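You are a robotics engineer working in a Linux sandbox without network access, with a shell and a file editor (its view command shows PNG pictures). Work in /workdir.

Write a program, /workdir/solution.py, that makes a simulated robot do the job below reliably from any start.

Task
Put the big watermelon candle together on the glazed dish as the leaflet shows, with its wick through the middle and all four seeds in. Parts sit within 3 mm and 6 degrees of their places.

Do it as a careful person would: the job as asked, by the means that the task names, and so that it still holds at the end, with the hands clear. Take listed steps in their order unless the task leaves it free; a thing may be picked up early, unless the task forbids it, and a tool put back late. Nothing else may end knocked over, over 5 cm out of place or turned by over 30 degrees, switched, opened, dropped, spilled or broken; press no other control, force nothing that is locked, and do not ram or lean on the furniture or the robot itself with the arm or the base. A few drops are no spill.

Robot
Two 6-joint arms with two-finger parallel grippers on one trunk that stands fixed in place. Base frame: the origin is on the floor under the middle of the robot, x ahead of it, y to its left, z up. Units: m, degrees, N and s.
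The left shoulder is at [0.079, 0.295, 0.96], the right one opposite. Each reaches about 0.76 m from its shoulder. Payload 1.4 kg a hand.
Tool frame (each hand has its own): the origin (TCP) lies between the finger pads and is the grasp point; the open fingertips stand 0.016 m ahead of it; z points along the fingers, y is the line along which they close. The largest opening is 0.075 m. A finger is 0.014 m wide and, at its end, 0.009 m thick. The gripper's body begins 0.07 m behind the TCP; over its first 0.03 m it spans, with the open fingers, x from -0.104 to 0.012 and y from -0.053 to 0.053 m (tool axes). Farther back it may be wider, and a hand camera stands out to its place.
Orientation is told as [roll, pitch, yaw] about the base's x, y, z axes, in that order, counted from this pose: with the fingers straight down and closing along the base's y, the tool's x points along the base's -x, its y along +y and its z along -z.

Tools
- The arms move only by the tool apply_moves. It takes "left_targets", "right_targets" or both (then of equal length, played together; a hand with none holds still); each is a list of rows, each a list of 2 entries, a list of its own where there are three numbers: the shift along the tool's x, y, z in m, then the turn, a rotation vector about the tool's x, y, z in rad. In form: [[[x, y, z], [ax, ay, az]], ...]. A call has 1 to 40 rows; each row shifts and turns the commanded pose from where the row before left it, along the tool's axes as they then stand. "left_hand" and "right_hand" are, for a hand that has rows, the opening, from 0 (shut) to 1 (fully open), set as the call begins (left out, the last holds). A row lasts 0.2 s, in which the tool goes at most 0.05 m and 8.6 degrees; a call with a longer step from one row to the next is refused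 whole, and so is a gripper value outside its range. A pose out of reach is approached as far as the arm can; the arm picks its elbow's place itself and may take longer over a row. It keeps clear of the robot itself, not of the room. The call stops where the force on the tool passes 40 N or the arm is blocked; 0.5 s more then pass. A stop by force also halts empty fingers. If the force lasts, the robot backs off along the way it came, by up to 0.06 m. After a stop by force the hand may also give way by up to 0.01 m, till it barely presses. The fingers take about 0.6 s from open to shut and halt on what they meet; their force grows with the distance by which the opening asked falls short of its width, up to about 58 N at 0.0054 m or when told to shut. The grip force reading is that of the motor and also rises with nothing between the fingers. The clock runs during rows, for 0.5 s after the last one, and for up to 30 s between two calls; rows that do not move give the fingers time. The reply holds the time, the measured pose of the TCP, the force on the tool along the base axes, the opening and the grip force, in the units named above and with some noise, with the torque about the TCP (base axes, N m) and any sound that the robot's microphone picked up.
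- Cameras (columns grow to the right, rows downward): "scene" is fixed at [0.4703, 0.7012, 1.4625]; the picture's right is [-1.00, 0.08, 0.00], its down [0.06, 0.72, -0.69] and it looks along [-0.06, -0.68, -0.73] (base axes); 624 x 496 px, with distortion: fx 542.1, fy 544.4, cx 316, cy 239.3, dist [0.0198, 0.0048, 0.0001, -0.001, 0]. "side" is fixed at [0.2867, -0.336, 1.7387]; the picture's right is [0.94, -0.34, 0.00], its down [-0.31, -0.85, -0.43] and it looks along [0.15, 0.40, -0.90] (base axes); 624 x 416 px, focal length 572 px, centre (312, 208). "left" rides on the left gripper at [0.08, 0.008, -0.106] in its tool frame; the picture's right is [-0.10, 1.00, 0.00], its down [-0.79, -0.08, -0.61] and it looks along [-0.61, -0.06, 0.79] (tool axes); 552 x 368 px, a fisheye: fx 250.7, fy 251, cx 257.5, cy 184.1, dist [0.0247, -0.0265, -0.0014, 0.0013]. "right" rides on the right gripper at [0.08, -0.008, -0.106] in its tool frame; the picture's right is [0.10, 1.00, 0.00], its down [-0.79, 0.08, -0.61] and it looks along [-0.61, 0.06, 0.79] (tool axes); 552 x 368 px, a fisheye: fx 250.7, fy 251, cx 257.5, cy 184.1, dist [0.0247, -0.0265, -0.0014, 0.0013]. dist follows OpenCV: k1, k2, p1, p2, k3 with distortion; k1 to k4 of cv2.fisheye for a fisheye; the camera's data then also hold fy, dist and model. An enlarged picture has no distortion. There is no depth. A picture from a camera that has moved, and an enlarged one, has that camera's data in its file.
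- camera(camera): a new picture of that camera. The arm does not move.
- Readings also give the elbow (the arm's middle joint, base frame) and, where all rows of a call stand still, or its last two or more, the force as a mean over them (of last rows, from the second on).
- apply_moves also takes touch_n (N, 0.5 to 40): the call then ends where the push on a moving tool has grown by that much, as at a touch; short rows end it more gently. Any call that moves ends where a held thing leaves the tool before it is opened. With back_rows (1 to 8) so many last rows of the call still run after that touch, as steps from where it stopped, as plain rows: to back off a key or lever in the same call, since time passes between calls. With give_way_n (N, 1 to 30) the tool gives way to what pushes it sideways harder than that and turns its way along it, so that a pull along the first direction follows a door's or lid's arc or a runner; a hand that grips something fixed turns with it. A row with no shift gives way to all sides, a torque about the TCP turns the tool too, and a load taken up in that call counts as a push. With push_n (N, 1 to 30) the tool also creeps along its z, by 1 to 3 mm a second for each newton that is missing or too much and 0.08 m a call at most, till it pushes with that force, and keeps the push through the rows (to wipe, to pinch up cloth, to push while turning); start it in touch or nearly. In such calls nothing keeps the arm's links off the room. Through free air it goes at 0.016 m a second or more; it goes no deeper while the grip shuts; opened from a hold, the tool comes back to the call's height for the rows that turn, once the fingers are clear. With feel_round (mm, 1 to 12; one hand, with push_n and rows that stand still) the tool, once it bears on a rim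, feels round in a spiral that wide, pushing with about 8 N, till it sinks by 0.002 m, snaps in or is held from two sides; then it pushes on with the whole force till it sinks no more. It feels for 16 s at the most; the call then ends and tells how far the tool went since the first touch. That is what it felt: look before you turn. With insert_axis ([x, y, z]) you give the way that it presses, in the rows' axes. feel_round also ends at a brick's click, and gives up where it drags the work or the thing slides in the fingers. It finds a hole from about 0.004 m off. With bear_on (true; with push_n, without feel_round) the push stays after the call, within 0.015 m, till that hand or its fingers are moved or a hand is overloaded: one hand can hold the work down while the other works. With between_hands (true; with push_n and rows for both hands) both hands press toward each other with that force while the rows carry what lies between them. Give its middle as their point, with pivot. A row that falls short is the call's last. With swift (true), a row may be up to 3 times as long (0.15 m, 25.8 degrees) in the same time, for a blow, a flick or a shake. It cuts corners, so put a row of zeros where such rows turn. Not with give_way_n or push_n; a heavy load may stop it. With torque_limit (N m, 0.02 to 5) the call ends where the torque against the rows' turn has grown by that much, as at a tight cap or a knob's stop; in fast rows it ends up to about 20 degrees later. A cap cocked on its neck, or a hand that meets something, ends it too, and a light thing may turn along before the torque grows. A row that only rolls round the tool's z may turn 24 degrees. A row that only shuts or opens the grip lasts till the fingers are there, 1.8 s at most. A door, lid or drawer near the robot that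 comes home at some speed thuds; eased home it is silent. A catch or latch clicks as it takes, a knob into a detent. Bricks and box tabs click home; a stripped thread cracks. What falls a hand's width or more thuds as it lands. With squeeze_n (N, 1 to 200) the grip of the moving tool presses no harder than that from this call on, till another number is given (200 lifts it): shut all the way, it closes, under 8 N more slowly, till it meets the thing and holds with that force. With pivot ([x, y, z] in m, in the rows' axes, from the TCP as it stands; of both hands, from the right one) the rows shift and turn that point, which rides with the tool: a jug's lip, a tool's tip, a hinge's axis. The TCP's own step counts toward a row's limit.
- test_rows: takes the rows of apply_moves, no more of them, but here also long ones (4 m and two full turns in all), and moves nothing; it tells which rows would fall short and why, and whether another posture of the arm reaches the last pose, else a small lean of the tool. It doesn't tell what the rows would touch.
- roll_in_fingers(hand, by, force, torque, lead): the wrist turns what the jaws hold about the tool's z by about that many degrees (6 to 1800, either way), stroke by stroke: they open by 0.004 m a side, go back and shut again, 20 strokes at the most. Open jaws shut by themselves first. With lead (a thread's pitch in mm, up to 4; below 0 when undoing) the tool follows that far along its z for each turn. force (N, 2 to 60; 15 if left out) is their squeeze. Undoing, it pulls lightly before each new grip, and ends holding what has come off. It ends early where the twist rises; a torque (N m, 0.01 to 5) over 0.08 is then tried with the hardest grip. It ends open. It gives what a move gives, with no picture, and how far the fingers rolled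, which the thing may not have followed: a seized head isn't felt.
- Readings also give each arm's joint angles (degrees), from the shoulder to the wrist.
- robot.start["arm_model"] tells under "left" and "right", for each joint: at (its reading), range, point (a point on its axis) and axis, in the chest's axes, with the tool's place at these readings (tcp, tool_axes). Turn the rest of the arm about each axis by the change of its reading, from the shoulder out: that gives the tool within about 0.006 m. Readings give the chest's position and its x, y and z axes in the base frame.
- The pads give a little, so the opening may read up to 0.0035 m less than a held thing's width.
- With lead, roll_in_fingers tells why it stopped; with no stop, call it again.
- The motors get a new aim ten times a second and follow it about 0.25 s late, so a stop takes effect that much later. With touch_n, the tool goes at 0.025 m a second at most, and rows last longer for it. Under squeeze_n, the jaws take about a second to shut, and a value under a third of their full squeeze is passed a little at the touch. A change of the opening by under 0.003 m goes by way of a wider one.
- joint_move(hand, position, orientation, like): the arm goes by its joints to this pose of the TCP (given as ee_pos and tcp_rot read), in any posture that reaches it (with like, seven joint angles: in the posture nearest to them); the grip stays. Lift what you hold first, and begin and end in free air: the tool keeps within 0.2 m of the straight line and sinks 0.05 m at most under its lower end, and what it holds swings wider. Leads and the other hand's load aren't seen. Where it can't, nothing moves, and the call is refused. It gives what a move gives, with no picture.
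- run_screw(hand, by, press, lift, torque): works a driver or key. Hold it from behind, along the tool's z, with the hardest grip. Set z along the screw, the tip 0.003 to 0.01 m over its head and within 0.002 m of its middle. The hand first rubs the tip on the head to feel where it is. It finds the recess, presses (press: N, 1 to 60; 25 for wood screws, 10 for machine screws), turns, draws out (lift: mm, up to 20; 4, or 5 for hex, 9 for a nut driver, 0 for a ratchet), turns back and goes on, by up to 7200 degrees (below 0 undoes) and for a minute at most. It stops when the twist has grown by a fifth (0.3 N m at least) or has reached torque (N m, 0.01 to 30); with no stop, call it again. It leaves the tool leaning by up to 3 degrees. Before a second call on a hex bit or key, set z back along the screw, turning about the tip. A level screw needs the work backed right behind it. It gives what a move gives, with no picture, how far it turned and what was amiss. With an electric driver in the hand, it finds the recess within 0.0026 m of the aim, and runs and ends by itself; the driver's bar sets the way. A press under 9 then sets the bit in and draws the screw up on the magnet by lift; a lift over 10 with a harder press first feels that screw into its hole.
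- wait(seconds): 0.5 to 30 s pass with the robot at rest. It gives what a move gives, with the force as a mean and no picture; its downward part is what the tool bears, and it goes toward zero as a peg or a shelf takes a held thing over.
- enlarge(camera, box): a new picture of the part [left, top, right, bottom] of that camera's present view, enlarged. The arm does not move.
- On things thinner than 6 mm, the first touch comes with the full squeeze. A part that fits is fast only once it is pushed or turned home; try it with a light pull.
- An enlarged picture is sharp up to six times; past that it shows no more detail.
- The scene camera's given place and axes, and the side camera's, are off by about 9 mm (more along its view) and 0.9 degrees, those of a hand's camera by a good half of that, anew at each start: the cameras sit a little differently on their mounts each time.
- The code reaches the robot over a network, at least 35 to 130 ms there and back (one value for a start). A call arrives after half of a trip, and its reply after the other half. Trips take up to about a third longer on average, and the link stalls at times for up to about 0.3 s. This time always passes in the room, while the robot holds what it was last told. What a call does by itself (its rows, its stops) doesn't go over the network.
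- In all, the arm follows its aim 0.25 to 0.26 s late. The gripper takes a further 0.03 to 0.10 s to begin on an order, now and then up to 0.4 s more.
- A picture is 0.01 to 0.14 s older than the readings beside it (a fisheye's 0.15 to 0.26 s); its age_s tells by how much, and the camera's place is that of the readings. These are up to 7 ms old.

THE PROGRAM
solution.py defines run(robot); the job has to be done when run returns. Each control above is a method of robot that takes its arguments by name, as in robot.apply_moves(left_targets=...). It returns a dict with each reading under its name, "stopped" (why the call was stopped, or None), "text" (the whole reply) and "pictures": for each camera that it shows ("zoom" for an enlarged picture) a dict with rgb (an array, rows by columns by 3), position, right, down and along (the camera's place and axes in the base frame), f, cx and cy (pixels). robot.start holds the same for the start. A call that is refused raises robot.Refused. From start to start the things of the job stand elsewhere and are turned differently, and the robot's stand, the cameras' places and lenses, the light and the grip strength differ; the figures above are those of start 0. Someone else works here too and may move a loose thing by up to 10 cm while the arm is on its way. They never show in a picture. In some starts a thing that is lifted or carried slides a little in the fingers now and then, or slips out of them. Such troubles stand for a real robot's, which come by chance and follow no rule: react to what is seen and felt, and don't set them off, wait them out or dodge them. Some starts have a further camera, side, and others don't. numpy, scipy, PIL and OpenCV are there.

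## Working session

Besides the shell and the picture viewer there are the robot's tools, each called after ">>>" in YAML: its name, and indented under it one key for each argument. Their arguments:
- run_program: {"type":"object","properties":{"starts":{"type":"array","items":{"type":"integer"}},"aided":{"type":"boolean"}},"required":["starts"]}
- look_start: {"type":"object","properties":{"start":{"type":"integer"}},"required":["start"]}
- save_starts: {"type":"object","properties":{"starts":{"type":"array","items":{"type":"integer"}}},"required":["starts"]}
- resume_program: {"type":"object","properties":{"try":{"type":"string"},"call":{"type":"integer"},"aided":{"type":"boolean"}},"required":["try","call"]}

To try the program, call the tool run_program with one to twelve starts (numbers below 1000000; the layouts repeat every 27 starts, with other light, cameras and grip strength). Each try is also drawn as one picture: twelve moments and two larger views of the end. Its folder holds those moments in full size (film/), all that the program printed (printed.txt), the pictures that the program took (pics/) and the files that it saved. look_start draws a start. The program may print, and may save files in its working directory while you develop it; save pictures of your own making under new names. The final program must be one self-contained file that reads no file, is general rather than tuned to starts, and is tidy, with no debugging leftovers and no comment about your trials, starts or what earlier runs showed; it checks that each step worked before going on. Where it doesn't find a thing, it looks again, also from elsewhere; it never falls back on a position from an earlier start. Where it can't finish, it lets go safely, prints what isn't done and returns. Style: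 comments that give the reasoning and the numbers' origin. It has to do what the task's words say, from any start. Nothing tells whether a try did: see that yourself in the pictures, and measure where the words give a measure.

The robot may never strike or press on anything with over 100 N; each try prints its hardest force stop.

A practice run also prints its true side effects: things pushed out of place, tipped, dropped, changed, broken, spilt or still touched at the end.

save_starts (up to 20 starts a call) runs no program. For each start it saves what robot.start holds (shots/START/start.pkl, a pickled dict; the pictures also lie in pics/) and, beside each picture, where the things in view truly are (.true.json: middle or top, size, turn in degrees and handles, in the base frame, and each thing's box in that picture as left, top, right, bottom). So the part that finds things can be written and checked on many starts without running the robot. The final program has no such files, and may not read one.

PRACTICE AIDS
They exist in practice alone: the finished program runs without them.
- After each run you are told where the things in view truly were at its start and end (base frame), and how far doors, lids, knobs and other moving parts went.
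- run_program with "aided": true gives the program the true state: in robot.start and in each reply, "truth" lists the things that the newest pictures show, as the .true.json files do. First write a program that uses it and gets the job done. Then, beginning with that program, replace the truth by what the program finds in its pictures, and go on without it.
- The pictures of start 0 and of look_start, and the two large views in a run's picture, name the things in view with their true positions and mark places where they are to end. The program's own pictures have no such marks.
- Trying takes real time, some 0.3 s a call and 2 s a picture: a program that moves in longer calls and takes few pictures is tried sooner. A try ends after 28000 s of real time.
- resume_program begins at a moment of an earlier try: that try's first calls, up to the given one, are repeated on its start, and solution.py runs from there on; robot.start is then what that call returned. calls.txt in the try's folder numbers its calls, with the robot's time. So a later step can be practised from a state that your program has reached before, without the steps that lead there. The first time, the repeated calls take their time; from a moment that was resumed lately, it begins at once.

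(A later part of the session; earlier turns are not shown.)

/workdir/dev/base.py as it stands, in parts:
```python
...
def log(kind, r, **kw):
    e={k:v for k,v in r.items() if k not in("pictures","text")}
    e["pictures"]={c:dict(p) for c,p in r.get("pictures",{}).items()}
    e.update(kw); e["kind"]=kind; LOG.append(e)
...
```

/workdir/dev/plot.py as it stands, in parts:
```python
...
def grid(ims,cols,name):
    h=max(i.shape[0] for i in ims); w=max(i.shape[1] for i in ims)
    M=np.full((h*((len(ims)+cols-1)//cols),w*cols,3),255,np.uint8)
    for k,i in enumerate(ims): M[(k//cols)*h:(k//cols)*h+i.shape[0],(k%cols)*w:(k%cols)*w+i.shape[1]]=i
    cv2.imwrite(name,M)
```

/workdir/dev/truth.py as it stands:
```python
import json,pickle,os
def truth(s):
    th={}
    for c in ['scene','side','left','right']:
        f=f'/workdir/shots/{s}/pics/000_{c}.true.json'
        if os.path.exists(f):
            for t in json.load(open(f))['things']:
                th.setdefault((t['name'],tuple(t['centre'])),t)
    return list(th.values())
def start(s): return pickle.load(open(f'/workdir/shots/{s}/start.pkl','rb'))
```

View /tmp/m.png

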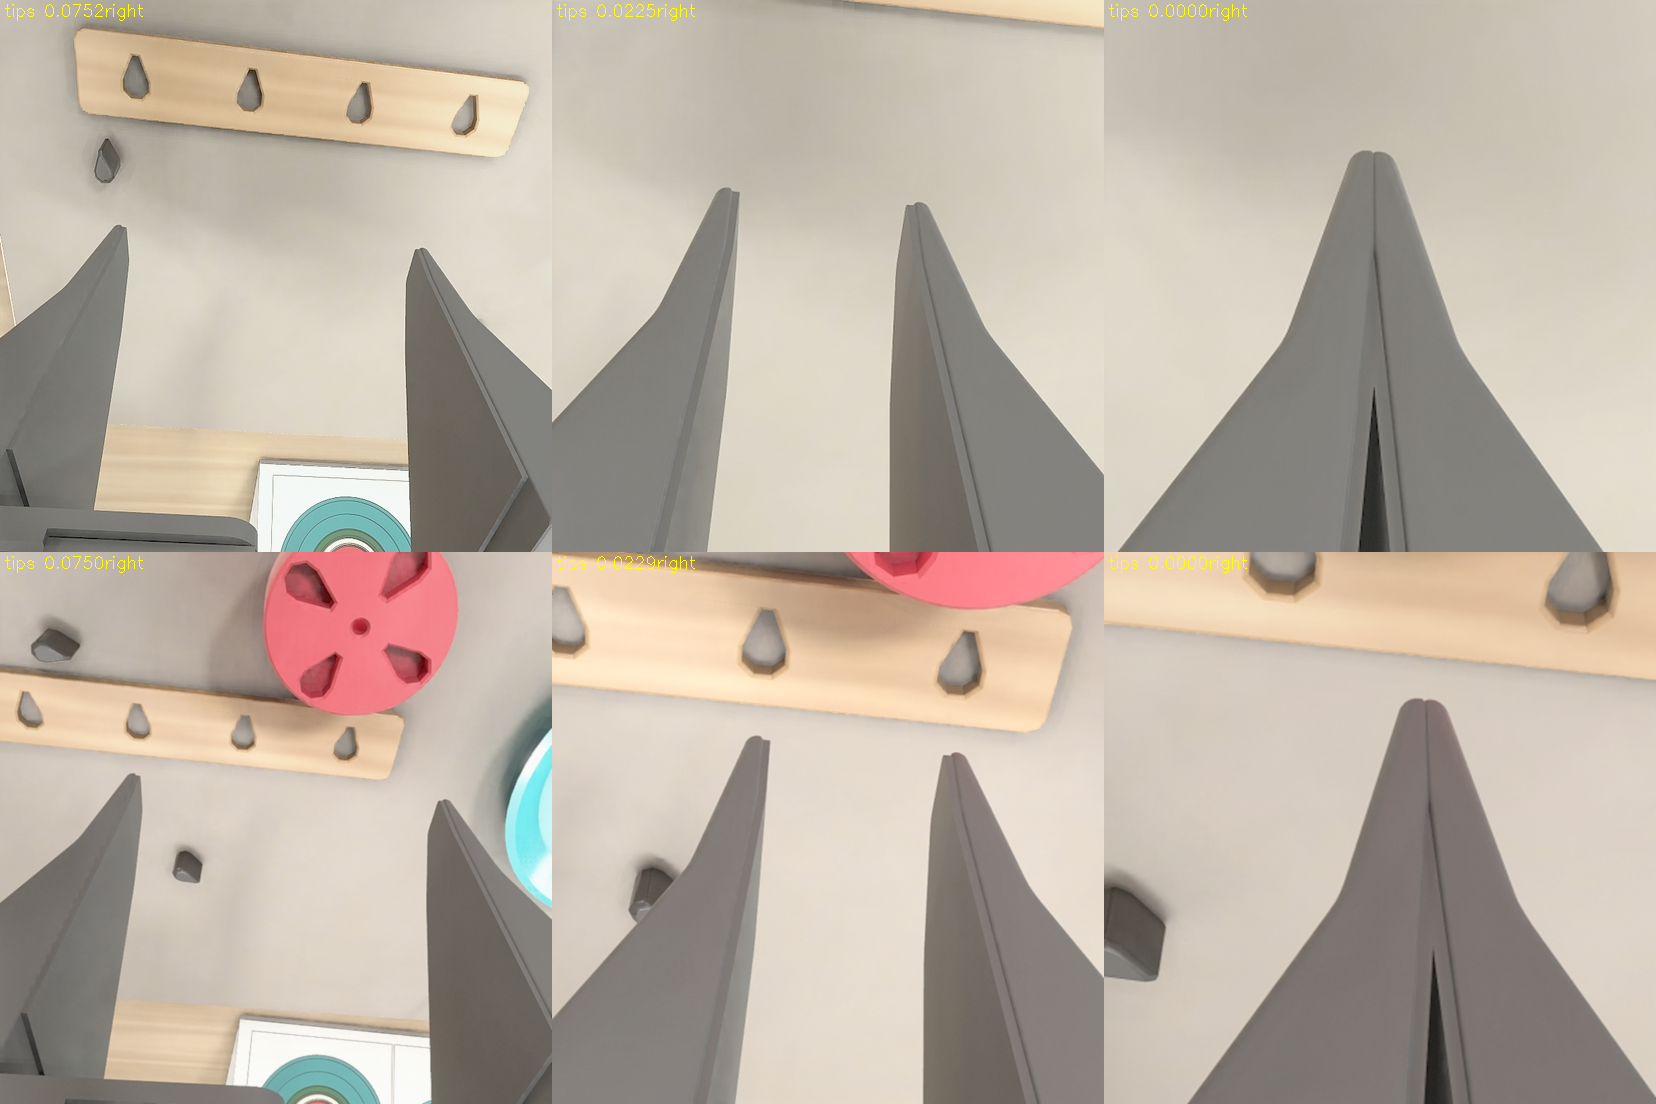

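```bash
cd /workdir; df -h . | tail -1; du -sh runs; ls runs/008_start19 runs/008_start19/pics | head -30; head -5 runs/008_start19/calls.txt; cat runs/008_start19/pics/$(ls runs/008_start19/pics | grep json | sed -n 12p) | head -c 900; python3 - <<'E'
import pickle
L=pickle.load(open('/workdir/runs/007_start4/log.pkl','rb'))
e=[e for e in L if e['pictures']][0]; print({k:(v if k not in('truth','pictures') else '..') for k,v in e.items()}); print({k:v for k,v in list(e['pictures'].values())[0].items() if k!='rgb'})
e=[e for e in L if e['kind']=='play'][3]; print({k:v for k,v in e.items() if k.startswith('left')})
s=pickle.load(open('/workdir/shots/4/start.pkl','rb')); print(s.keys()); print({k:v for k,v in s['pictures']['left'].items() if k!='rgb'})
E
```

```text
/dev/vda        252G  1.8G   80G   3% /
295M	runs
runs/008_start19:
calls.txt
film
film.png
log.pkl
pics
printed.txt
solution.py

runs/008_start19/pics:
000_left.json
000_left.png
000_right.json
000_right.png
000_scene.json
000_scene.png
000_side.json
000_side.png
005_zoom.json
005_zoom.png
006_zoom.json
006_zoom.png
009_zoom.json
009_zoom.png
010_zoom.json
010_zoom.png
014_zoom.json
014_zoom.png
1 2.0 s apply_moves
2 5.2 s apply_moves
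3 7.1 s apply_moves
4 7.2 s enlarge
5 7.3 s enlarge
{'stopped': None, 'taken': '', 'truth': '..', 'pictures': '..', 'tag': 'cal', 'pose': (array([0.3068, 0.1   , 0.922 ]), array([[-8.96179227e-01,  4.42751425e-01, -2.88785287e-02],
       [ 4.42919361e-01,  8.96561221e-01,  6.45010609e-04],
       [ 2.61769483e-02, -1.22128144e-02, -9.99582720e-01]])), 'hand': 'left', 'kind': 'cam'}
{'position': array([0.2422, 0.1418, 1.0308]), 'right': array([ 0.5303,  0.8478, -0.0135]), 'down': array([ 0.686 , -0.4196,  0.5945]), 'along': array([ 0.4983, -0.3244, -0.804 ]), 'f': 250.7, 'cx': 257.5, 'cy': 184.1, 'fy': 251.0, 'dist': array([ 0.0247, -0.0265, -0.0014,  0.0013]), 'model': 'fisheye', 'age_s': 0.213}
{'left_ee_pos': [0.2908, 0.0839, 0.9268], 'left_tcp_rot': [-3.6, -0.9, -32.6], 'left_force': [0.7, 0.6, -0.4], 'left_torque': [-0.01, -0.01, 0.0], 'left_gripper_width': 0.075, 'left_grip_force': 0.1, 'left_joint angles': [40.3, 18.8, 0.0, 94.7, 65.2, 86.5, 7.6], 'left_elbow': [0.1383, 0.2316, 1.2096], "left joints allow a turn about the tool's z of": [130.0, -110.0]}
dict_keys(['stopped', 'text', 'time', 'left_ee_pos', 'left_tcp_rot', 'left_force', 'left_torque', 'left_gripper_width', 'left_grip_force', 'left_joint angles', 'left_elbow', 'right_ee_pos', 'right_tcp_rot', 'right_force', 'right_torque', 'right_gripper_width', 'right_grip_force', 'right_joint angles', 'right_elbow', 'chest position', 'chest axes', 'pictures', 'arm_model'])
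{'position': array([0.2065, 0.2824, 1.0607]), 'right': array([0.1058, 0.9944, 0.0086]), 'down': array([ 0.7776, -0.0881,  0.6227]), 'along': array([ 0.6199, -0.0593, -0.7824]), 'f': 250.7, 'cx': 257.5, 'cy': 184.1, 'fy': 251.0, 'dist': array([ 0.0247, -0.0265, -0.0014,  0.0013]), 'model': 'fisheye', 'age_s': 0.216}cat: runs/008_start19/pics/: Is a directory
```

```bash
mkdir -p /workdir/src; cd /workdir/src; cat > a_geometry.py <<'E'
import itertools
import math

import cv2
import numpy as np
from scipy.spatial.transform import Rotation

MM = 0.001
DEG = math.pi / 180
UP = np.array([0.0, 0.0, 1.0])


class Trouble(Exception):
    """A step did not work; the text tells what was seen or felt."""


# ---------------------------------------------------------------------------------------------
# Poses (4 x 4 matrices)
# ---------------------------------------------------------------------------------------------

def shift(x=0.0, y=0.0, z=0.0):
    pose = np.eye(4)
    pose[:3, 3] = x, y, z
    return pose


def spin(axis, angle):
    """A turn about the axis "x", "y" or "z"."""
    i, j = {"x": (1, 2), "y": (2, 0), "z": (0, 1)}[axis]
    pose = np.eye(4)
    pose[i, i] = pose[j, j] = math.cos(angle)
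    pose[j, i], pose[i, j] = math.sin(angle), -math.sin(angle)
    return pose


def offset(step):
    """The pose for six numbers: a shift and a rotation vector."""
    pose = shift(*step[:3])
    pose[:3, :3] = cv2.Rodrigues(np.array(step[3:6], float))[0]
    return pose


def inverse(pose):
    back = np.eye(4)
    back[:3, :3] = pose[:3, :3].T
    back[:3, 3] = -pose[:3, 3] @ pose[:3, :3]
    return back


def carry(pose, points):
    return np.asarray(points, float) @ pose[:3, :3].T + pose[:3, 3]


def nudged(pose, step):
    """The pose shifted, and turned about its own origin, along the outer axes."""
    moved = offset(step)
    moved[:3, :3] = moved[:3, :3] @ pose[:3, :3]
    moved[:3, 3] += pose[:3, 3]
    return moved


def gap(pose, goal):
    """The step with which nudged() takes the pose to the goal."""
    turn = Rotation.from_matrix(goal[:3, :3] @ pose[:3, :3].T).as_rotvec()
    return np.concatenate([goal[:3, 3] - pose[:3, 3], turn])


def raised(pose, height):
    return shift(z=height) @ pose


def tilt_of(pose):
    return math.acos(min(1.0, max(-1.0, pose[2, 2])))


def bearing(vector):
    return math.atan2(vector[1], vector[0])


def wrapped(angle, period=2 * math.pi):
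    return (angle + period / 2) % period - period / 2


def length(vectors):
    return np.linalg.norm(vectors, axis=-1)


def unit(vectors):
    return vectors / (length(vectors)[..., None] + 1e-12)


def circle(radius, height, count=72):
    angle = np.linspace(0, 2 * math.pi, count, endpoint=False)
    return np.stack([radius * np.cos(angle), radius * np.sin(angle), np.full(count, height)], 1)


def box(xs, ys, zs):
    return np.array(list(itertools.product(xs, ys, zs)), float)


# ---------------------------------------------------------------------------------------------
# The arm's links, as robot.start["arm_model"] and the readings give them
# ---------------------------------------------------------------------------------------------

SIDE = {"left": 1.0, "right": -1.0}
SHOULDER_OUT, UPPER_ARM, FOREARM, WRIST = 0.02, 0.264, 0.25224, 0.074
ELBOW_KINK = 13.76 * DEG                        # the elbow's reading when the arm is straight
TCP_FROM_WRIST = np.array([0.044, 0.0, 0.1663])  # in the tool's axes
FINGERS_DOWN = np.diag([-1.0, 1.0, -1.0, 1.0])
# Joints: azimuth, shoulder, elbow, wrist pitch, wrist roll, spin.
JOINT_LOW = np.array([-100, -88, 14, -88, -88, -118]) * DEG
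JOINT_HIGH = np.array([100, 118, 175, 88, 88, 118]) * DEG
MAX_OPENING = 0.075


def arm_root(hand):
    return np.array([0.06, 0.3 * SIDE[hand], 0.96])


def tool_turn(heading, pitch):
    """The fingers close along a level line and point toward the heading by the pitch."""
    return spin("z", heading) @ spin("y", -pitch) @ FINGERS_DOWN


def tool_at(hand, q):
    """The tool's pose for the joint angles q."""
    forearm, wrist = q[1] + q[2] - ELBOW_KINK, q[1] + q[2] + q[3]
    out = (SHOULDER_OUT + UPPER_ARM * math.sin(q[1]) + FOREARM * math.sin(forearm)
           + WRIST * math.sin(wrist))
    up = UPPER_ARM * math.cos(q[1]) + FOREARM * math.cos(forearm) + WRIST * math.cos(wrist)
    pose = (spin("z", q[0]) @ spin("y", wrist - math.pi) @ spin("x", q[4]) @ spin("z", q[5])
            @ FINGERS_DOWN)
    pose[:3, 3] = (arm_root(hand) + [out * math.cos(q[0]), out * math.sin(q[0]), up]
                   + pose[:3, :3] @ TCP_FROM_WRIST)
    return pose


def joints_for(hand, pose):
    """The joint angles (elbow up) for a pose of the tool, or None beyond the arm's length."""
    centre = pose[:3, 3] - pose[:3, :3] @ TCP_FROM_WRIST - arm_root(hand)
    azimuth = bearing(centre)
    turn = spin("z", -azimuth) @ pose @ FINGERS_DOWN
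    wrist = math.atan2(turn[0, 2], turn[2, 2]) + math.pi
    out = math.hypot(centre[0], centre[1]) - SHOULDER_OUT - WRIST * math.sin(wrist)
    up = centre[2] - WRIST * math.cos(wrist)
    cosine = (out ** 2 + up ** 2 - UPPER_ARM ** 2 - FOREARM ** 2) / (2 * UPPER_ARM * FOREARM)
    if abs(cosine) > 1:
        return None
    bend = math.acos(cosine)
    shoulder = math.atan2(out, up) - math.atan2(FOREARM * math.sin(bend),
                                                UPPER_ARM + FOREARM * cosine)
    elbow = bend + ELBOW_KINK
    return np.array([azimuth, shoulder, elbow, wrist - shoulder - elbow,
                     -math.asin(min(1.0, max(-1.0, turn[1, 2]))),
                     math.atan2(turn[1, 0], turn[1, 1])])


def jacobian(pose_of, values, step=1e-5):
    """How pose_of(values) shifts and turns with each of the values."""
    pose = pose_of(values)
    return np.stack([gap(pose, pose_of(values + step * row)) for row in np.eye(len(values))],
                    1) / step


E
cat > /workdir/dev/exp8.py <<'E'
def read_tool(reply, hand):
    pose = shift(*reply[hand + "_ee_pos"])
    pose[:3, :3] = Rotation.from_euler("xyz", reply[hand + "_tcp_rot"], degrees=True).as_matrix()
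    return pose @ FINGERS_DOWN
BP=np.array([0.5,1.35,0.95,1.1,1.0,0.8])*DEG; BN=np.array([0.5,1.9,1.1,1.3,1.0,0.8])*DEG
import pickle
LOG=[]
class A:
    def __init__(s,robot,hand):
        s.robot,s.hand=robot,hand; s.aim=read_tool(robot.start,hand); s.r=robot.start; s.mount=inverse(s.aim)@campose(robot.start["pictures"][hand]); s.pic=robot.start["pictures"][hand]
    def q(s): return joints_for(s.hand,read_tool(s.r,s.hand))
    def play(s,qs,**kw):
        rows=[]
        for q in qs:
            st=np.round(gap(np.eye(4),inverse(s.aim)@tool_at(s.hand,q)),4); s.aim=s.aim@offset(st); rows.append([st[:3].tolist(),st[3:].tolist()])
        s.r=s.robot.apply_moves(**{s.hand+"_targets":rows},**kw)
        if s.r["stopped"]: print("STOP",s.r["stopped"])
    def goq(s,q,**kw):
        q0=s.q(); d=q-q0; g=gap(tool_at(s.hand,q0),tool_at(s.hand,q))
        n=int(max(2,length(g[:3])/.02,length(g[3:])/(4.5*DEG),abs(d).max()/(4.5*DEG)))+1; L=np.where(d>0,BP,-BN)*np.clip(abs(d)/(.2*DEG),0,1)
        qs=[q0+L]+[q0+d*k/n+L for k in range(1,n+1)]+[q+L]*2+[q]
        for k in range(0,len(qs),40): s.play(qs[k:k+40],**kw)
    def go(s,p,heading,pitch,**kw):
        p=np.array(p,float)
        for k in range(40):
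            q=joints_for(s.hand,shift(*p)@tool_turn(heading*DEG,pitch*DEG))
            if q is not None and q[2]>38*DEG and q[3]<84*DEG: break
            if q is not None and q[3]>=84*DEG and q[2]>60*DEG: pitch+=2
            else: p[:2]+=unit(arm_root(s.hand)[:2]-p[:2])*.01
        s.goq(q,**kw)
    def shot(s,tag):
        r=s.robot.camera(camera=s.hand); LOG.append(dict(tag=tag,hand=s.hand,pic=r["pictures"][s.hand],mount=s.mount,r={k:v for k,v in s.r.items() if k.startswith(s.hand)},truth=r.get("truth")))
    def zoom(s,tag,box):
        r=s.robot.enlarge(camera=s.hand,box=box); LOG.append(dict(tag=tag,hand=s.hand,pic=r["pictures"]["zoom"],mount=s.mount,r={k:v for k,v in s.r.items() if k.startswith(s.hand)},box=box))
def campose(pic):
    T=shift(*pic["position"]); u,_,vt=np.linalg.svd(np.column_stack([pic["right"],pic["down"],pic["along"]])); T[:3,:3]=u@vt; return T
def run(robot):
    arms=[A(robot,h) for h in ("left","right")]
    for a in arms: a.go([.25,.48*SIDE[a.hand],1.0],0,8)
    D=None
    for a in arms:
        s=SIDE[a.hand]; a.go([.33,.17*s,.95],-25*s,5); a.shot("cal")
        if D is None: D=[t for t in LOG[-1]["truth"] if "dish" in t["name"]][0]["centre"]
        x,y=D[:2]
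        for dx,dy,z,h,p in ((-.03,.10,.90,0,0),(-.01,.03,.87,-95,12),(.09,.06,.88,-20,25),(.0,.06,.87,40,18),(.06,.26,.88,0,20),(.03,.27,.87,75,5),(-.05,.30,.89,-65,10),(-.05,.27,.90,0,-5)):
            a.go([x+dx,y+dy*s,z],h*s,p); a.shot("cal")
        a.go([x,y+.2*s,.86],0,0); cx,cy=int(a.pic["cx"]),int(a.pic["cy"])
        a.zoom("tips",[cx-100,cy-60,cx+100,cy+140])
        a.play([a.q()]*4,**{a.hand+"_hand":.25}); a.zoom("tips",[cx-55,cy-45,cx+55,cy+65])
        a.go([.25,.48*s,1.0],0,8,**{a.hand+"_hand":1})
    pickle.dump(LOG,open("log.pkl","wb"))
    a=arms[1]; T=shift(.33,-.3,.93)@tool_turn(0,10*DEG); a.go(T[:3,3]+[0,0,.02],0,10)
    def bands(tag):
        q0=a.q(); e=[]
        for d in (1,-1,1,-1):
            a.goq(q0+d*np.array([2,1.5,-2,2,2,2])*DEG); e.append(a.q()-q0-d*np.array([2,1.5,-2,2,2,2])*DEG)
        print(tag,(np.mean(e,0)/DEG).round(2)); a.goq(q0)
    if D[0]>.4:
        bands("before"); a.r=robot.joint_move(hand="right",position=T[:3,3].tolist(),orientation=[0,-10,0],like=a.r["right_joint angles"]); print((gap(T,read_tool(a.r,"right"))/[MM,MM,MM,DEG,DEG,DEG]).round(1),a.r["time"]); a.aim=T; bands("after")
E
cat a_geometry.py ../dev/exp8.py > ../solution.py
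```

```text
(no output)
```

>>> run_program:
  starts: [0,3,8,9,11,14,16,22,23,24]
  aided: true

```text
start 0: the program ran to its end; ended at 140 s after 60 calls; force stops 0; side effects: none; picture: runs/011_start0/film.png
truly, at the start (base frame, m): wax rind shell middle [0.479, 0.235, 0.761], turned 13.0 degrees; wax pith shell middle [0.459, 0.373, 0.763], turned 87.0 degrees; short wick middle [0.399, 0.259, 0.773], turned -52.0 degrees; wax melon heart middle [0.67, -0.149, 0.766], turned 8.0 degrees; wax seed middle [0.611, -0.022, 0.747], turned 136.0 degrees; wax seed middle [0.544, -0.143, 0.747], turned 47.0 degrees; wax seed middle [0.529, -0.176, 0.747], turned -54.0 degrees; wax seed middle [0.553, -0.221, 0.747], turned -162.0 degrees; glazed candle dish middle [0.485, 0.08, 0.749], turned -90.0 degrees; melon board middle [0.535, 0.08, 0.737], turned -90.0 degrees
truly, at the end (base frame, m): wax rind shell middle [0.479, 0.235, 0.761], turned 13.0 degrees; wax pith shell middle [0.459, 0.373, 0.763], turned 87.0 degrees; short wick middle [0.399, 0.259, 0.773], turned -52.0 degrees; wax melon heart middle [0.67, -0.149, 0.766], turned 8.0 degrees; wax seed middle [0.611, -0.022, 0.747], turned 136.0 degrees; wax seed middle [0.544, -0.143, 0.747], turned 47.0 degrees; wax seed middle [0.529, -0.176, 0.747], turned -54.0 degrees; wax seed middle [0.553, -0.221, 0.747], turned -162.0 degrees
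before [ 0.03 -0.3   0.26 -0.12  0.07  0.05]
[-3.4 -0.1  4.6 -0.   1.   0.2] 129.9
after [ 0.02 -0.07  0.09 -0.05  0.11  0.04]

start 3: the program ran to its end; ended at 123 s after 49 calls; force stops 0; side effects: none; picture: runs/011_start3/film.png
truly, at the start (base frame, m): wax rind shell middle [0.537, 0.178, 0.761], turned -68.0 degrees; wax pith shell middle [0.325, 0.366, 0.763], turned 58.0 degrees; short wick middle [0.538, 0.264, 0.773], turned 89.0 degrees; wax melon heart middle [0.526, -0.097, 0.766], turned 51.0 degrees; wax seed middle [0.551, 0.019, 0.747], turned -163.0 degrees; wax seed middle [0.285, -0.022, 0.747], turned 118.0 degrees; wax seed middle [0.359, -0.202, 0.747], turned 20.0 degrees; wax seed middle [0.376, -0.262, 0.747], turned 167.0 degrees; glazed candle dish middle [0.385, 0.08, 0.749], turned -90.0 degrees; melon board middle [0.435, 0.08, 0.737], turned -90.0 degrees; melon leaflet middle [0.72, 0.08, 0.863], turned -90.0 degrees
truly, at the end (base frame, m): wax rind shell middle [0.537, 0.178, 0.761], turned -68.0 degrees; wax pith shell middle [0.325, 0.366, 0.763], turned 58.0 degrees; short wick middle [0.538, 0.264, 0.773], turned 89.0 degrees; wax melon heart middle [0.526, -0.097, 0.766], turned 51.0 degrees; wax seed middle [0.551, 0.019, 0.747], turned -163.0 degrees; wax seed middle [0.285, -0.022, 0.747], turned 118.0 degrees; wax seed middle [0.359, -0.202, 0.747], turned 20.0 degrees; wax seed middle [0.376, -0.262, 0.747], turned 167.0 degrees; glazed candle dish middle [0.385, 0.08, 0.749], turned -90.0 degrees; melon board middle [0.435, 0.08, 0.737], turned -90.0 degrees

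start 8: the program ran to its end; ended at 143 s after 60 calls; force stops 0; side effects: none; picture: runs/011_start8/film.png
truly, at the start (base frame, m): wax rind shell middle [0.514, 0.348, 0.761], turned 114.0 degrees; wax pith shell middle [0.337, 0.342, 0.763], turned -88.0 degrees; short wick middle [0.631, 0.257, 0.773], turned 134.0 degrees; wax melon heart middle [0.465, -0.267, 0.766], turned 59.0 degrees; wax seed middle [0.469, 0.238, 0.747], turned -90.0 degrees; wax seed middle [0.479, -0.043, 0.747], turned -154.0 degrees; wax seed middle [0.459, -0.157, 0.747], turned -15.0 degrees; wax seed middle [0.404, -0.206, 0.747], turned 67.0 degrees; glazed candle dish middle [0.435, 0.08, 0.749], turned -90.0 degrees; melon board middle [0.485, 0.08, 0.737], turned -90.0 degrees
truly, at the end (base frame, m): wax rind shell middle [0.514, 0.348, 0.761], turned 114.0 degrees; wax pith shell middle [0.337, 0.342, 0.763], turned -88.0 degrees; short wick middle [0.631, 0.257, 0.773], turned 134.0 degrees; wax melon heart middle [0.465, -0.267, 0.766], turned 59.0 degrees; wax seed middle [0.469, 0.238, 0.747], turned -90.0 degrees; wax seed middle [0.479, -0.043, 0.747], turned -154.0 degrees; wax seed middle [0.459, -0.157, 0.747], turned -15.0 degrees; wax seed middle [0.404, -0.206, 0.747], turned 67.0 degrees; glazed candle dish middle [0.435, 0.08, 0.749], turned -90.0 degrees
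before [-0.03 -0.38  0.4  -0.17  0.05  0.01]
[-2.9  0.3  6.5  0.1  0.6  0.1] 133.0
after [ 0.06 -0.18  0.09  0.02  0.09 -0.02]

start 9: the program ran to its end; ended at 147 s after 60 calls; force stops 0; side effects: none; picture: runs/011_start9/film.png
truly, at the start (base frame, m): wax rind shell middle [0.535, 0.238, 0.761], turned -179.0 degrees; wax pith shell middle [0.396, 0.242, 0.763], turned 8.0 degrees; short wick middle [0.677, 0.081, 0.757], turned 174.0 degrees; wax melon heart middle [0.371, -0.153, 0.766], turned -64.0 degrees; wax seed middle [0.581, 0.066, 0.747], turned 89.0 degrees; wax seed middle [0.487, -0.175, 0.747], turned -153.0 degrees; wax seed middle [0.477, -0.241, 0.747], turned 71.0 degrees; wax seed middle [0.322, -0.327, 0.738], turned -108.0 degrees; glazed candle dish middle [0.435, 0.03, 0.749], turned -90.0 degrees; melon board middle [0.485, 0.03, 0.737], turned -90.0 degrees
truly, at the end (base frame, m): wax rind shell middle [0.535, 0.238, 0.761], turned -179.0 degrees; wax pith shell middle [0.396, 0.242, 0.763], turned 8.0 degrees; short wick middle [0.677, 0.081, 0.757], turned 174.0 degrees; wax melon heart middle [0.371, -0.153, 0.766], turned -64.0 degrees; wax seed middle [0.581, 0.066, 0.747], turned 89.0 degrees; wax seed middle [0.487, -0.175, 0.747], turned -153.0 degrees; wax seed middle [0.477, -0.241, 0.747], turned 71.0 degrees; wax seed middle [0.322, -0.327, 0.738], turned -108.0 degrees; glazed candle dish middle [0.435, 0.03, 0.749], turned -90.0 degrees; melon board middle [0.485, 0.03, 0.737], turned -90.0 degrees
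before [ 0.03 -0.07  0.11 -0.11 -0.04  0.15]
[-4.7 -0.1  3.7 -0.   1.1  0.3] 136.6
after [-0.08 -0.07  0.13 -0.1   0.18  0.12]

start 11: the program ran to its end; ended at 115 s after 49 calls; force stops 0; side effects: none; picture: runs/011_start11/film.png
truly, at the start (base frame, m): wax rind shell middle [0.534, 0.21, 0.761], turned 87.0 degrees; wax pith shell middle [0.481, 0.312, 0.763], turned -87.0 degrees; short wick middle [0.389, 0.214, 0.773], turned 86.0 degrees; wax melon heart middle [0.325, -0.174, 0.766], turned -66.0 degrees; wax seed middle [0.6, -0.084, 0.738], turned -130.0 degrees; wax seed middle [0.49, -0.172, 0.747], turned 122.0 degrees; wax seed middle [0.46, -0.213, 0.747], turned -19.0 degrees; wax seed middle [0.487, -0.333, 0.738], turned -147.0 degrees
truly, at the end (base frame, m): wax rind shell middle [0.534, 0.21, 0.761], turned 87.0 degrees; wax pith shell middle [0.481, 0.312, 0.763], turned -87.0 degrees; short wick middle [0.389, 0.214, 0.773], turned 86.0 degrees; wax melon heart middle [0.325, -0.174, 0.766], turned -66.0 degrees; wax seed middle [0.6, -0.084, 0.738], turned -130.0 degrees; wax seed middle [0.49, -0.172, 0.747], turned 122.0 degrees; wax seed middle [0.46, -0.213, 0.747], turned -19.0 degrees; wax seed middle [0.487, -0.333, 0.738], turned -147.0 degrees; glazed candle dish middle [0.385, 0.03, 0.749], turned -90.0 degrees; melon board middle [0.435, 0.03, 0.737], turned -90.0 degrees

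start 14: the program ran to its end; ended at 119 s after 49 calls; force stops 0; side effects: none; picture: runs/011_start14/film.png
truly, at the start (base frame, m): wax rind shell middle [0.434, 0.28, 0.761], turned -23.0 degrees; wax pith shell middle [0.302, 0.221, 0.763], turned 1.0 degrees; short wick middle [0.53, 0.305, 0.773], turned -179.0 degrees; wax melon heart middle [0.374, -0.327, 0.755], turned -136.0 degrees; wax seed middle [0.382, 0.186, 0.747], turned 31.0 degrees; wax seed middle [0.429, -0.143, 0.747], turned 13.0 degrees; wax seed middle [0.523, -0.189, 0.747], turned 164.0 degrees; wax seed middle [0.494, -0.227, 0.747], turned -177.0 degrees; glazed candle dish middle [0.385, 0.08, 0.749], turned -90.0 degrees; melon board middle [0.435, 0.08, 0.737], turned -90.0 degrees; melon leaflet middle [0.71, 0.122, 0.863], turned -89.0 degrees
truly, at the end (base frame, m): wax rind shell middle [0.434, 0.28, 0.761], turned -23.0 degrees; wax pith shell middle [0.302, 0.221, 0.763], turned 1.0 degrees; short wick middle [0.53, 0.305, 0.773], turned -179.0 degrees; wax melon heart middle [0.374, -0.327, 0.755], turned -136.0 degrees; wax seed middle [0.382, 0.186, 0.747], turned 31.0 degrees; wax seed middle [0.429, -0.143, 0.747], turned 13.0 degrees; wax seed middle [0.523, -0.189, 0.747], turned 164.0 degrees; wax seed middle [0.494, -0.227, 0.747], turned -177.0 degrees; glazed candle dish middle [0.385, 0.08, 0.749], turned -90.0 degrees; melon board middle [0.435, 0.08, 0.737], turned -90.0 degrees

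start 16: the program ran to its end; ended at 123 s after 49 calls; force stops 0; side effects: none; picture: runs/011_start16/film.png
truly, at the start (base frame, m): wax rind shell middle [0.553, 0.182, 0.761], turned 161.0 degrees; wax pith shell middle [0.392, 0.32, 0.763], turned 77.0 degrees; short wick middle [0.31, 0.205, 0.773], turned -108.0 degrees; wax melon heart middle [0.465, -0.266, 0.766], turned 27.0 degrees; wax seed middle [0.489, -0.021, 0.747], turned 67.0 degrees; wax seed middle [0.417, -0.119, 0.747], turned 137.0 degrees; wax seed middle [0.284, -0.184, 0.747], turned -111.0 degrees; wax seed middle [0.396, -0.236, 0.747], turned 12.0 degrees; glazed candle dish middle [0.385, 0.08, 0.749], turned -90.0 degrees; melon board middle [0.435, 0.08, 0.737], turned -90.0 degrees; melon leaflet middle [0.724, 0.105, 0.863], turned -90.0 degrees
truly, at the end (base frame, m): wax rind shell middle [0.553, 0.182, 0.761], turned 161.0 degrees; wax pith shell middle [0.392, 0.32, 0.763], turned 77.0 degrees; short wick middle [0.31, 0.205, 0.773], turned -108.0 degrees; wax melon heart middle [0.465, -0.266, 0.766], turned 27.0 degrees; wax seed middle [0.489, -0.021, 0.747], turned 67.0 degrees; wax seed middle [0.417, -0.119, 0.747], turned 137.0 degrees; wax seed middle [0.284, -0.184, 0.747], turned -111.0 degrees; wax seed middle [0.396, -0.236, 0.747], turned 12.0 degrees; glazed candle dish middle [0.385, 0.08, 0.749], turned -90.0 degrees; melon board middle [0.435, 0.08, 0.737], turned -90.0 degrees

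start 22: the program ran to its end; ended at 142 s after 60 calls; force stops 0; side effects: none; picture: runs/011_start22/film.png
truly, at the start (base frame, m): wax rind shell middle [0.577, 0.239, 0.761], turned 126.0 degrees; wax pith shell middle [0.39, 0.292, 0.763], turned 95.0 degrees; short wick middle [0.67, 0.081, 0.773], turned -11.0 degrees; wax melon heart middle [0.519, -0.397, 0.757], turned -137.0 degrees; wax seed middle [0.704, 0.147, 0.733], turned 91.0 degrees; wax seed middle [0.395, -0.088, 0.747], turned 117.0 degrees; wax seed middle [0.417, -0.148, 0.747], turned 145.0 degrees; wax seed middle [0.599, -0.282, 0.747], turned 71.0 degrees; glazed candle dish middle [0.485, 0.03, 0.749], turned -90.0 degrees; melon board middle [0.535, 0.03, 0.737], turned -90.0 degrees
truly, at the end (base frame, m): wax rind shell middle [0.577, 0.239, 0.761], turned 126.0 degrees; wax pith shell middle [0.39, 0.292, 0.763], turned 95.0 degrees; short wick middle [0.67, 0.081, 0.773], turned -11.0 degrees; wax melon heart middle [0.519, -0.397, 0.757], turned -137.0 degrees; wax seed middle [0.704, 0.147, 0.733], turned 91.0 degrees; wax seed middle [0.395, -0.088, 0.747], turned 117.0 degrees; wax seed middle [0.417, -0.148, 0.747], turned 145.0 degrees; wax seed middle [0.599, -0.282, 0.747], turned 71.0 degrees; glazed candle dish middle [0.485, 0.03, 0.749], turned -90.0 degrees; melon board middle [0.535, 0.03, 0.737], turned -90.0 degrees
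before [-0.09 -0.23  0.15 -0.02  0.1   0.1 ]
[-3.4 -0.3  3.9  0.3  1.1  0.2] 131.9
after [ 0.04 -0.19  0.11 -0.06 -0.04 -0.01]

start 23: the program ran to its end; ended at 123 s after 49 calls; force stops 0; side effects: none; picture: runs/011_start23/film.png
truly, at the start (base frame, m): wax rind shell middle [0.395, 0.227, 0.761], turned -17.0 degrees; wax pith shell middle [0.337, 0.349, 0.763], turned -46.0 degrees; short wick middle [0.478, 0.262, 0.773], turned -109.0 degrees; wax melon heart middle [0.339, -0.25, 0.766], turned 64.0 degrees; wax seed middle [0.487, 0.034, 0.747], turned 63.0 degrees; wax seed middle [0.385, -0.115, 0.747], turned 0.0 degrees; wax seed middle [0.463, -0.16, 0.747], turned 14.0 degrees; wax seed middle [0.414, -0.317, 0.738], turned 41.0 degrees; glazed candle dish middle [0.385, 0.08, 0.749], turned -90.0 degrees; melon board middle [0.435, 0.08, 0.737], turned -90.0 degrees; melon leaflet middle [0.724, 0.063, 0.863], turned -88.0 degrees
truly, at the end (base frame, m): wax rind shell middle [0.395, 0.227, 0.761], turned -17.0 degrees; wax pith shell middle [0.337, 0.349, 0.763], turned -46.0 degrees; short wick middle [0.478, 0.262, 0.773], turned -109.0 degrees; wax melon heart middle [0.339, -0.25, 0.766], turned 64.0 degrees; wax seed middle [0.487, 0.034, 0.747], turned 63.0 degrees; wax seed middle [0.385, -0.115, 0.747], turned 0.0 degrees; wax seed middle [0.463, -0.16, 0.747], turned 14.0 degrees; wax seed middle [0.414, -0.317, 0.738], turned 41.0 degrees; glazed candle dish middle [0.385, 0.08, 0.749], turned -90.0 degrees; melon board middle [0.435, 0.08, 0.737], turned -90.0 degrees

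start 24: the program crashed; ended at 64 s after 26 calls; force stops 0; side effects: none; picture: runs/011_start24/film.png
truly, at the start (base frame, m): wax rind shell middle [0.491, 0.224, 0.761], turned 28.0 degrees; wax pith shell middle [0.313, 0.291, 0.763], turned 169.0 degrees; short wick middle [0.452, 0.129, 0.773], turned -53.0 degrees; wax melon heart middle [0.487, -0.081, 0.766], turned -24.0 degrees; wax seed middle [0.442, 0.025, 0.747], turned -28.0 degrees; wax seed middle [0.285, -0.022, 0.747], turned -130.0 degrees; wax seed middle [0.403, -0.186, 0.747], turned -60.0 degrees; wax seed middle [0.346, -0.206, 0.747], turned -34.0 degrees; glazed candle dish middle [0.335, 0.13, 0.749], turned -90.0 degrees; melon board middle [0.385, 0.13, 0.737], turned -90.0 degrees; melon leaflet middle [0.666, 0.144, 0.863], turned -91.0 degrees
truly, at the end (base frame, m): wax rind shell middle [0.491, 0.224, 0.761], turned 28.0 degrees; wax pith shell middle [0.313, 0.291, 0.763], turned 169.0 degrees; short wick middle [0.452, 0.129, 0.773], turned -53.0 degrees; wax melon heart middle [0.487, -0.081, 0.766], turned -24.0 degrees; wax seed middle [0.442, 0.025, 0.747], turned -28.0 degrees; wax seed middle [0.285, -0.022, 0.747], turned -130.0 degrees; wax seed middle [0.403, -0.186, 0.747], turned -60.0 degrees; wax seed middle [0.346, -0.206, 0.747], turned -34.0 degrees; glazed candle dish middle [0.335, 0.13, 0.749], turned -90.0 degrees
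STOP stopped in row 25 (right hand): the arm was blocked (forearm on something outside); the commanded pose is now the measured one
Traceback (most recent call last):
  File "solution.py", line 206, in run
    s=SIDE[a.hand]; a.go([.33,.17*s,.95],-25*s,5); a.shot("cal")
                    ~~~~^^^^^^^^^^^^^^^^^^^^^^^^^
  File "solution.py", line 194, in go
    s.goq(q,**kw)
    ~~~~~^^^^^^^^
  File "solution.py", line 186, in goq
    for k in range(0,len(qs),40): s.play(qs[k:k+40],**kw)
                                  ~~~~~~^^^^^^^^^^^^^^^^^
  File "solution.py", line 180, in play
    s.r=s.robot.apply_moves(**{s.hand+"_targets":rows},**kw)
        ~~~~~~~~~~~~~~~~~~~^^^^^^^^^^^^^^^^^^^^^^^^^^^^^^^^^
Refused: row 1 steps farther than a row can; nothing moved
```

View /workdir/runs/011_start24/film.png

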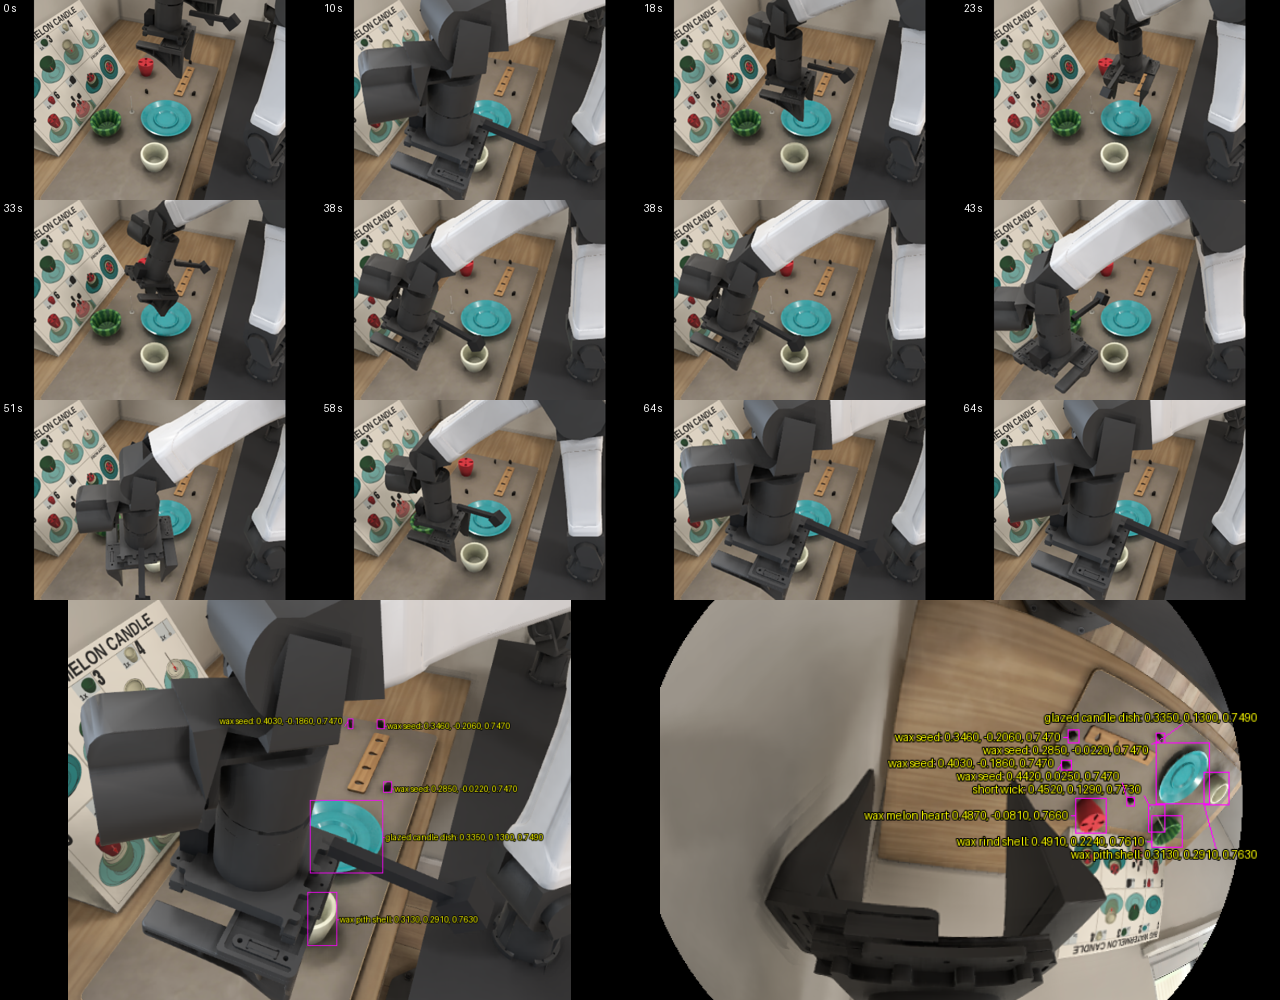

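```bash
cd /workdir; cat runs/011_start24/calls.txt | tr '\n' ';' | cut -c1-900; echo; cd dev; python3 - <<'E'
from truth import *
import numpy as np
for s in range(27):
    S=start(s); print(s,S['left_ee_pos'][:2],S['right_ee_pos'][:2],{c:np.round(S['pictures'][c]['position'],2).tolist() for c in ('scene','side') if c in S['pictures']})
E
```

```text
1 4.6 s apply_moves;2 10.0 s apply_moves;3 14.8 s apply_moves;4 14.9 s camera;5 17.5 s apply_moves;6 17.6 s camera;7 23.4 s apply_moves;8 23.5 s camera;9 28.3 s apply_moves;10 28.4 s camera;11 32.8 s apply_moves;12 32.9 s camera;13 37.9 s apply_moves;14 37.9 s camera;15 43.0 s apply_moves;16 43.0 s camera;17 51.0 s apply_moves;18 51.1 s camera;19 55.7 s apply_moves;20 55.8 s camera;21 58.2 s apply_moves;22 58.3 s enlarge;23 59.6 s apply_moves;24 59.7 s enlarge;25 63.5 s apply_moves;

0 [0.3355, 0.2096] [0.2804, -0.4298] {'scene': [0.47, 0.7, 1.46], 'side': [0.29, -0.34, 1.74]}
1 [0.2933, 0.1653] [0.3061, -0.1318] {'scene': [0.79, 0.63, 1.39], 'side': [-0.12, 0.96, 1.59]}
2 [0.3212, 0.1034] [0.2573, -0.4687] {'scene': [0.11, 0.53, 1.91], 'side': [0.16, -0.5, 1.63]}
3 [0.3476, 0.1887] [0.2704, -0.0508] {'scene': [0.16, 0.85, 1.09], 'side': [0.83, 1.29, 1.8]}
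4 [0.287, 0.2754] [0.2715, -0.0435] {'scene': [0.69, -0.42, 1.53], 'side': [0.02, 0.82, 1.22]}
5 [0.2535, 0.4764] [0.3017, -0.1423] {'scene': [0.8, 0.7, 1.43], 'side': [0.1, -0.18, 2.1]}
6 [0.2638, 0.0765] [0.2945, -0.1543] {'scene': [0.71, 0.42, 1.54], 'side': [0.2, -0.11, 1.75]}
7 [0.3363, 0.2107] [0.2757, -0.4413] {'scene': [0.51, 0.76, 1.07], 'side': [0.16, -0.11, 1.73]}
8 [0.3339, 0.3241] [0.2685, -0.0361] {'scene': [0.2, 0.85, 1.09], 'side': [0.72, 0.47, 1.6]}
9 [0.3061, 0.1311] [0.3069, -0.1308] {'scene': [-0.03, 0.88, 1.47], 'side': [0.66, 0.66, 1.31]}
10 [0.3105, 0.5397] [0.3028, -0.1413] {'scene': [-0.19, 1.15, 2.06], 'side': [0.87, 0.6, 1.56]}
11 [0.2509, 0.4807] [0.2701, -0.4455] {'scene': [0.63, 0.99, 1.69], 'side': [0.12, 0.04, 1.8]}
12 [0.3382, 0.2086] [0.3473, -0.4917] {'scene': [-0.03, 0.7, 1.07], 'side': [0.75, 0.52, 1.54]}
13 [0.2947, 0.1553] [0.3176, -0.1061] {'scene': [0.08, 0.69, 1.32], 'side': [-0.14, 1.31, 1.68]}
14 [0.316, 0.2411] [0.2981, -0.4001] {'scene': [0.79, 0.45, 1.49], 'side': [0.17, -0.14, 1.74]}
15 [0.3624, 0.2708] [0.2829, -0.4298] {'scene': [0.65, 0.59, 1.34], 'side': [0.22, -0.26, 1.72]}
16 [0.3035, 0.1384] [0.3235, -0.0772] {'scene': [0.78, 0.56, 1.39], 'side': [-0.46, 1.59, 2.06]}
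17 [0.3443, 0.1955] [0.3136, -0.1176] {'scene': [0.74, -0.41, 1.53], 'side': [0.16, 0.99, 1.53]}
18 [0.288, 0.1731] [0.322, -0.0888] {'scene': [0.81, 0.43, 1.5], 'side': [0.03, 0.76, 1.16]}
19 [0.3508, 0.1901] [0.2805, -0.4246] {'scene': [0.1, 0.78, 1.1], 'side': [0.79, 0.34, 1.61]}
20 [0.2962, 0.1518] [0.263, -0.071] {'scene': [0.58, 0.62, 1.43], 'side': [0.1, -0.28, 2.02]}
21 [0.3056, 0.1393] [0.3201, -0.0979] {'scene': [0.79, 0.89, 2.21], 'side': [-0.02, 0.73, 1.2]}
22 [0.3021, 0.1398] [0.28, -0.4361] {'scene': [0.71, 0.59, 1.42], 'side': [0.05, 0.68, 1.15]}
23 [0.3287, 0.2251] [0.3218, -0.092] {'scene': [0.78, 0.5, 1.5], 'side': [0.15, 0.83, 1.08]}
24 [0.2802, 0.1866] [0.2597, -0.0798] {'scene': [0.16, 0.71, 1.37], 'side': [0.51, 1.33, 1.8]}
25 [0.25, 0.1037] [0.2516, -0.4729] {'scene': [0.19, 0.96, 1.6], 'side': [0.83, 0.58, 1.41]}
26 [0.2799, 0.1816] [0.2866, -0.4225] {'scene': [0.65, 0.75, 1.9], 'side': [0.24, 0.14, 1.79]}
```

```bash
cd /workdir/dev
python3 - <<'E'
import pickle,cv2,numpy as np
from plot import grid
L=pickle.load(open('/workdir/runs/011_start9/log.pkl','rb'))
ims=[cv2.resize(e['pic']['rgb'][...,::-1],(460,307) if e['tag']=='cal' else (307,307),interpolation=cv2.INTER_AREA) for e in L]
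grid(ims[:20],4,'/tmp/m.png')
E
```

```text
(no output)
```

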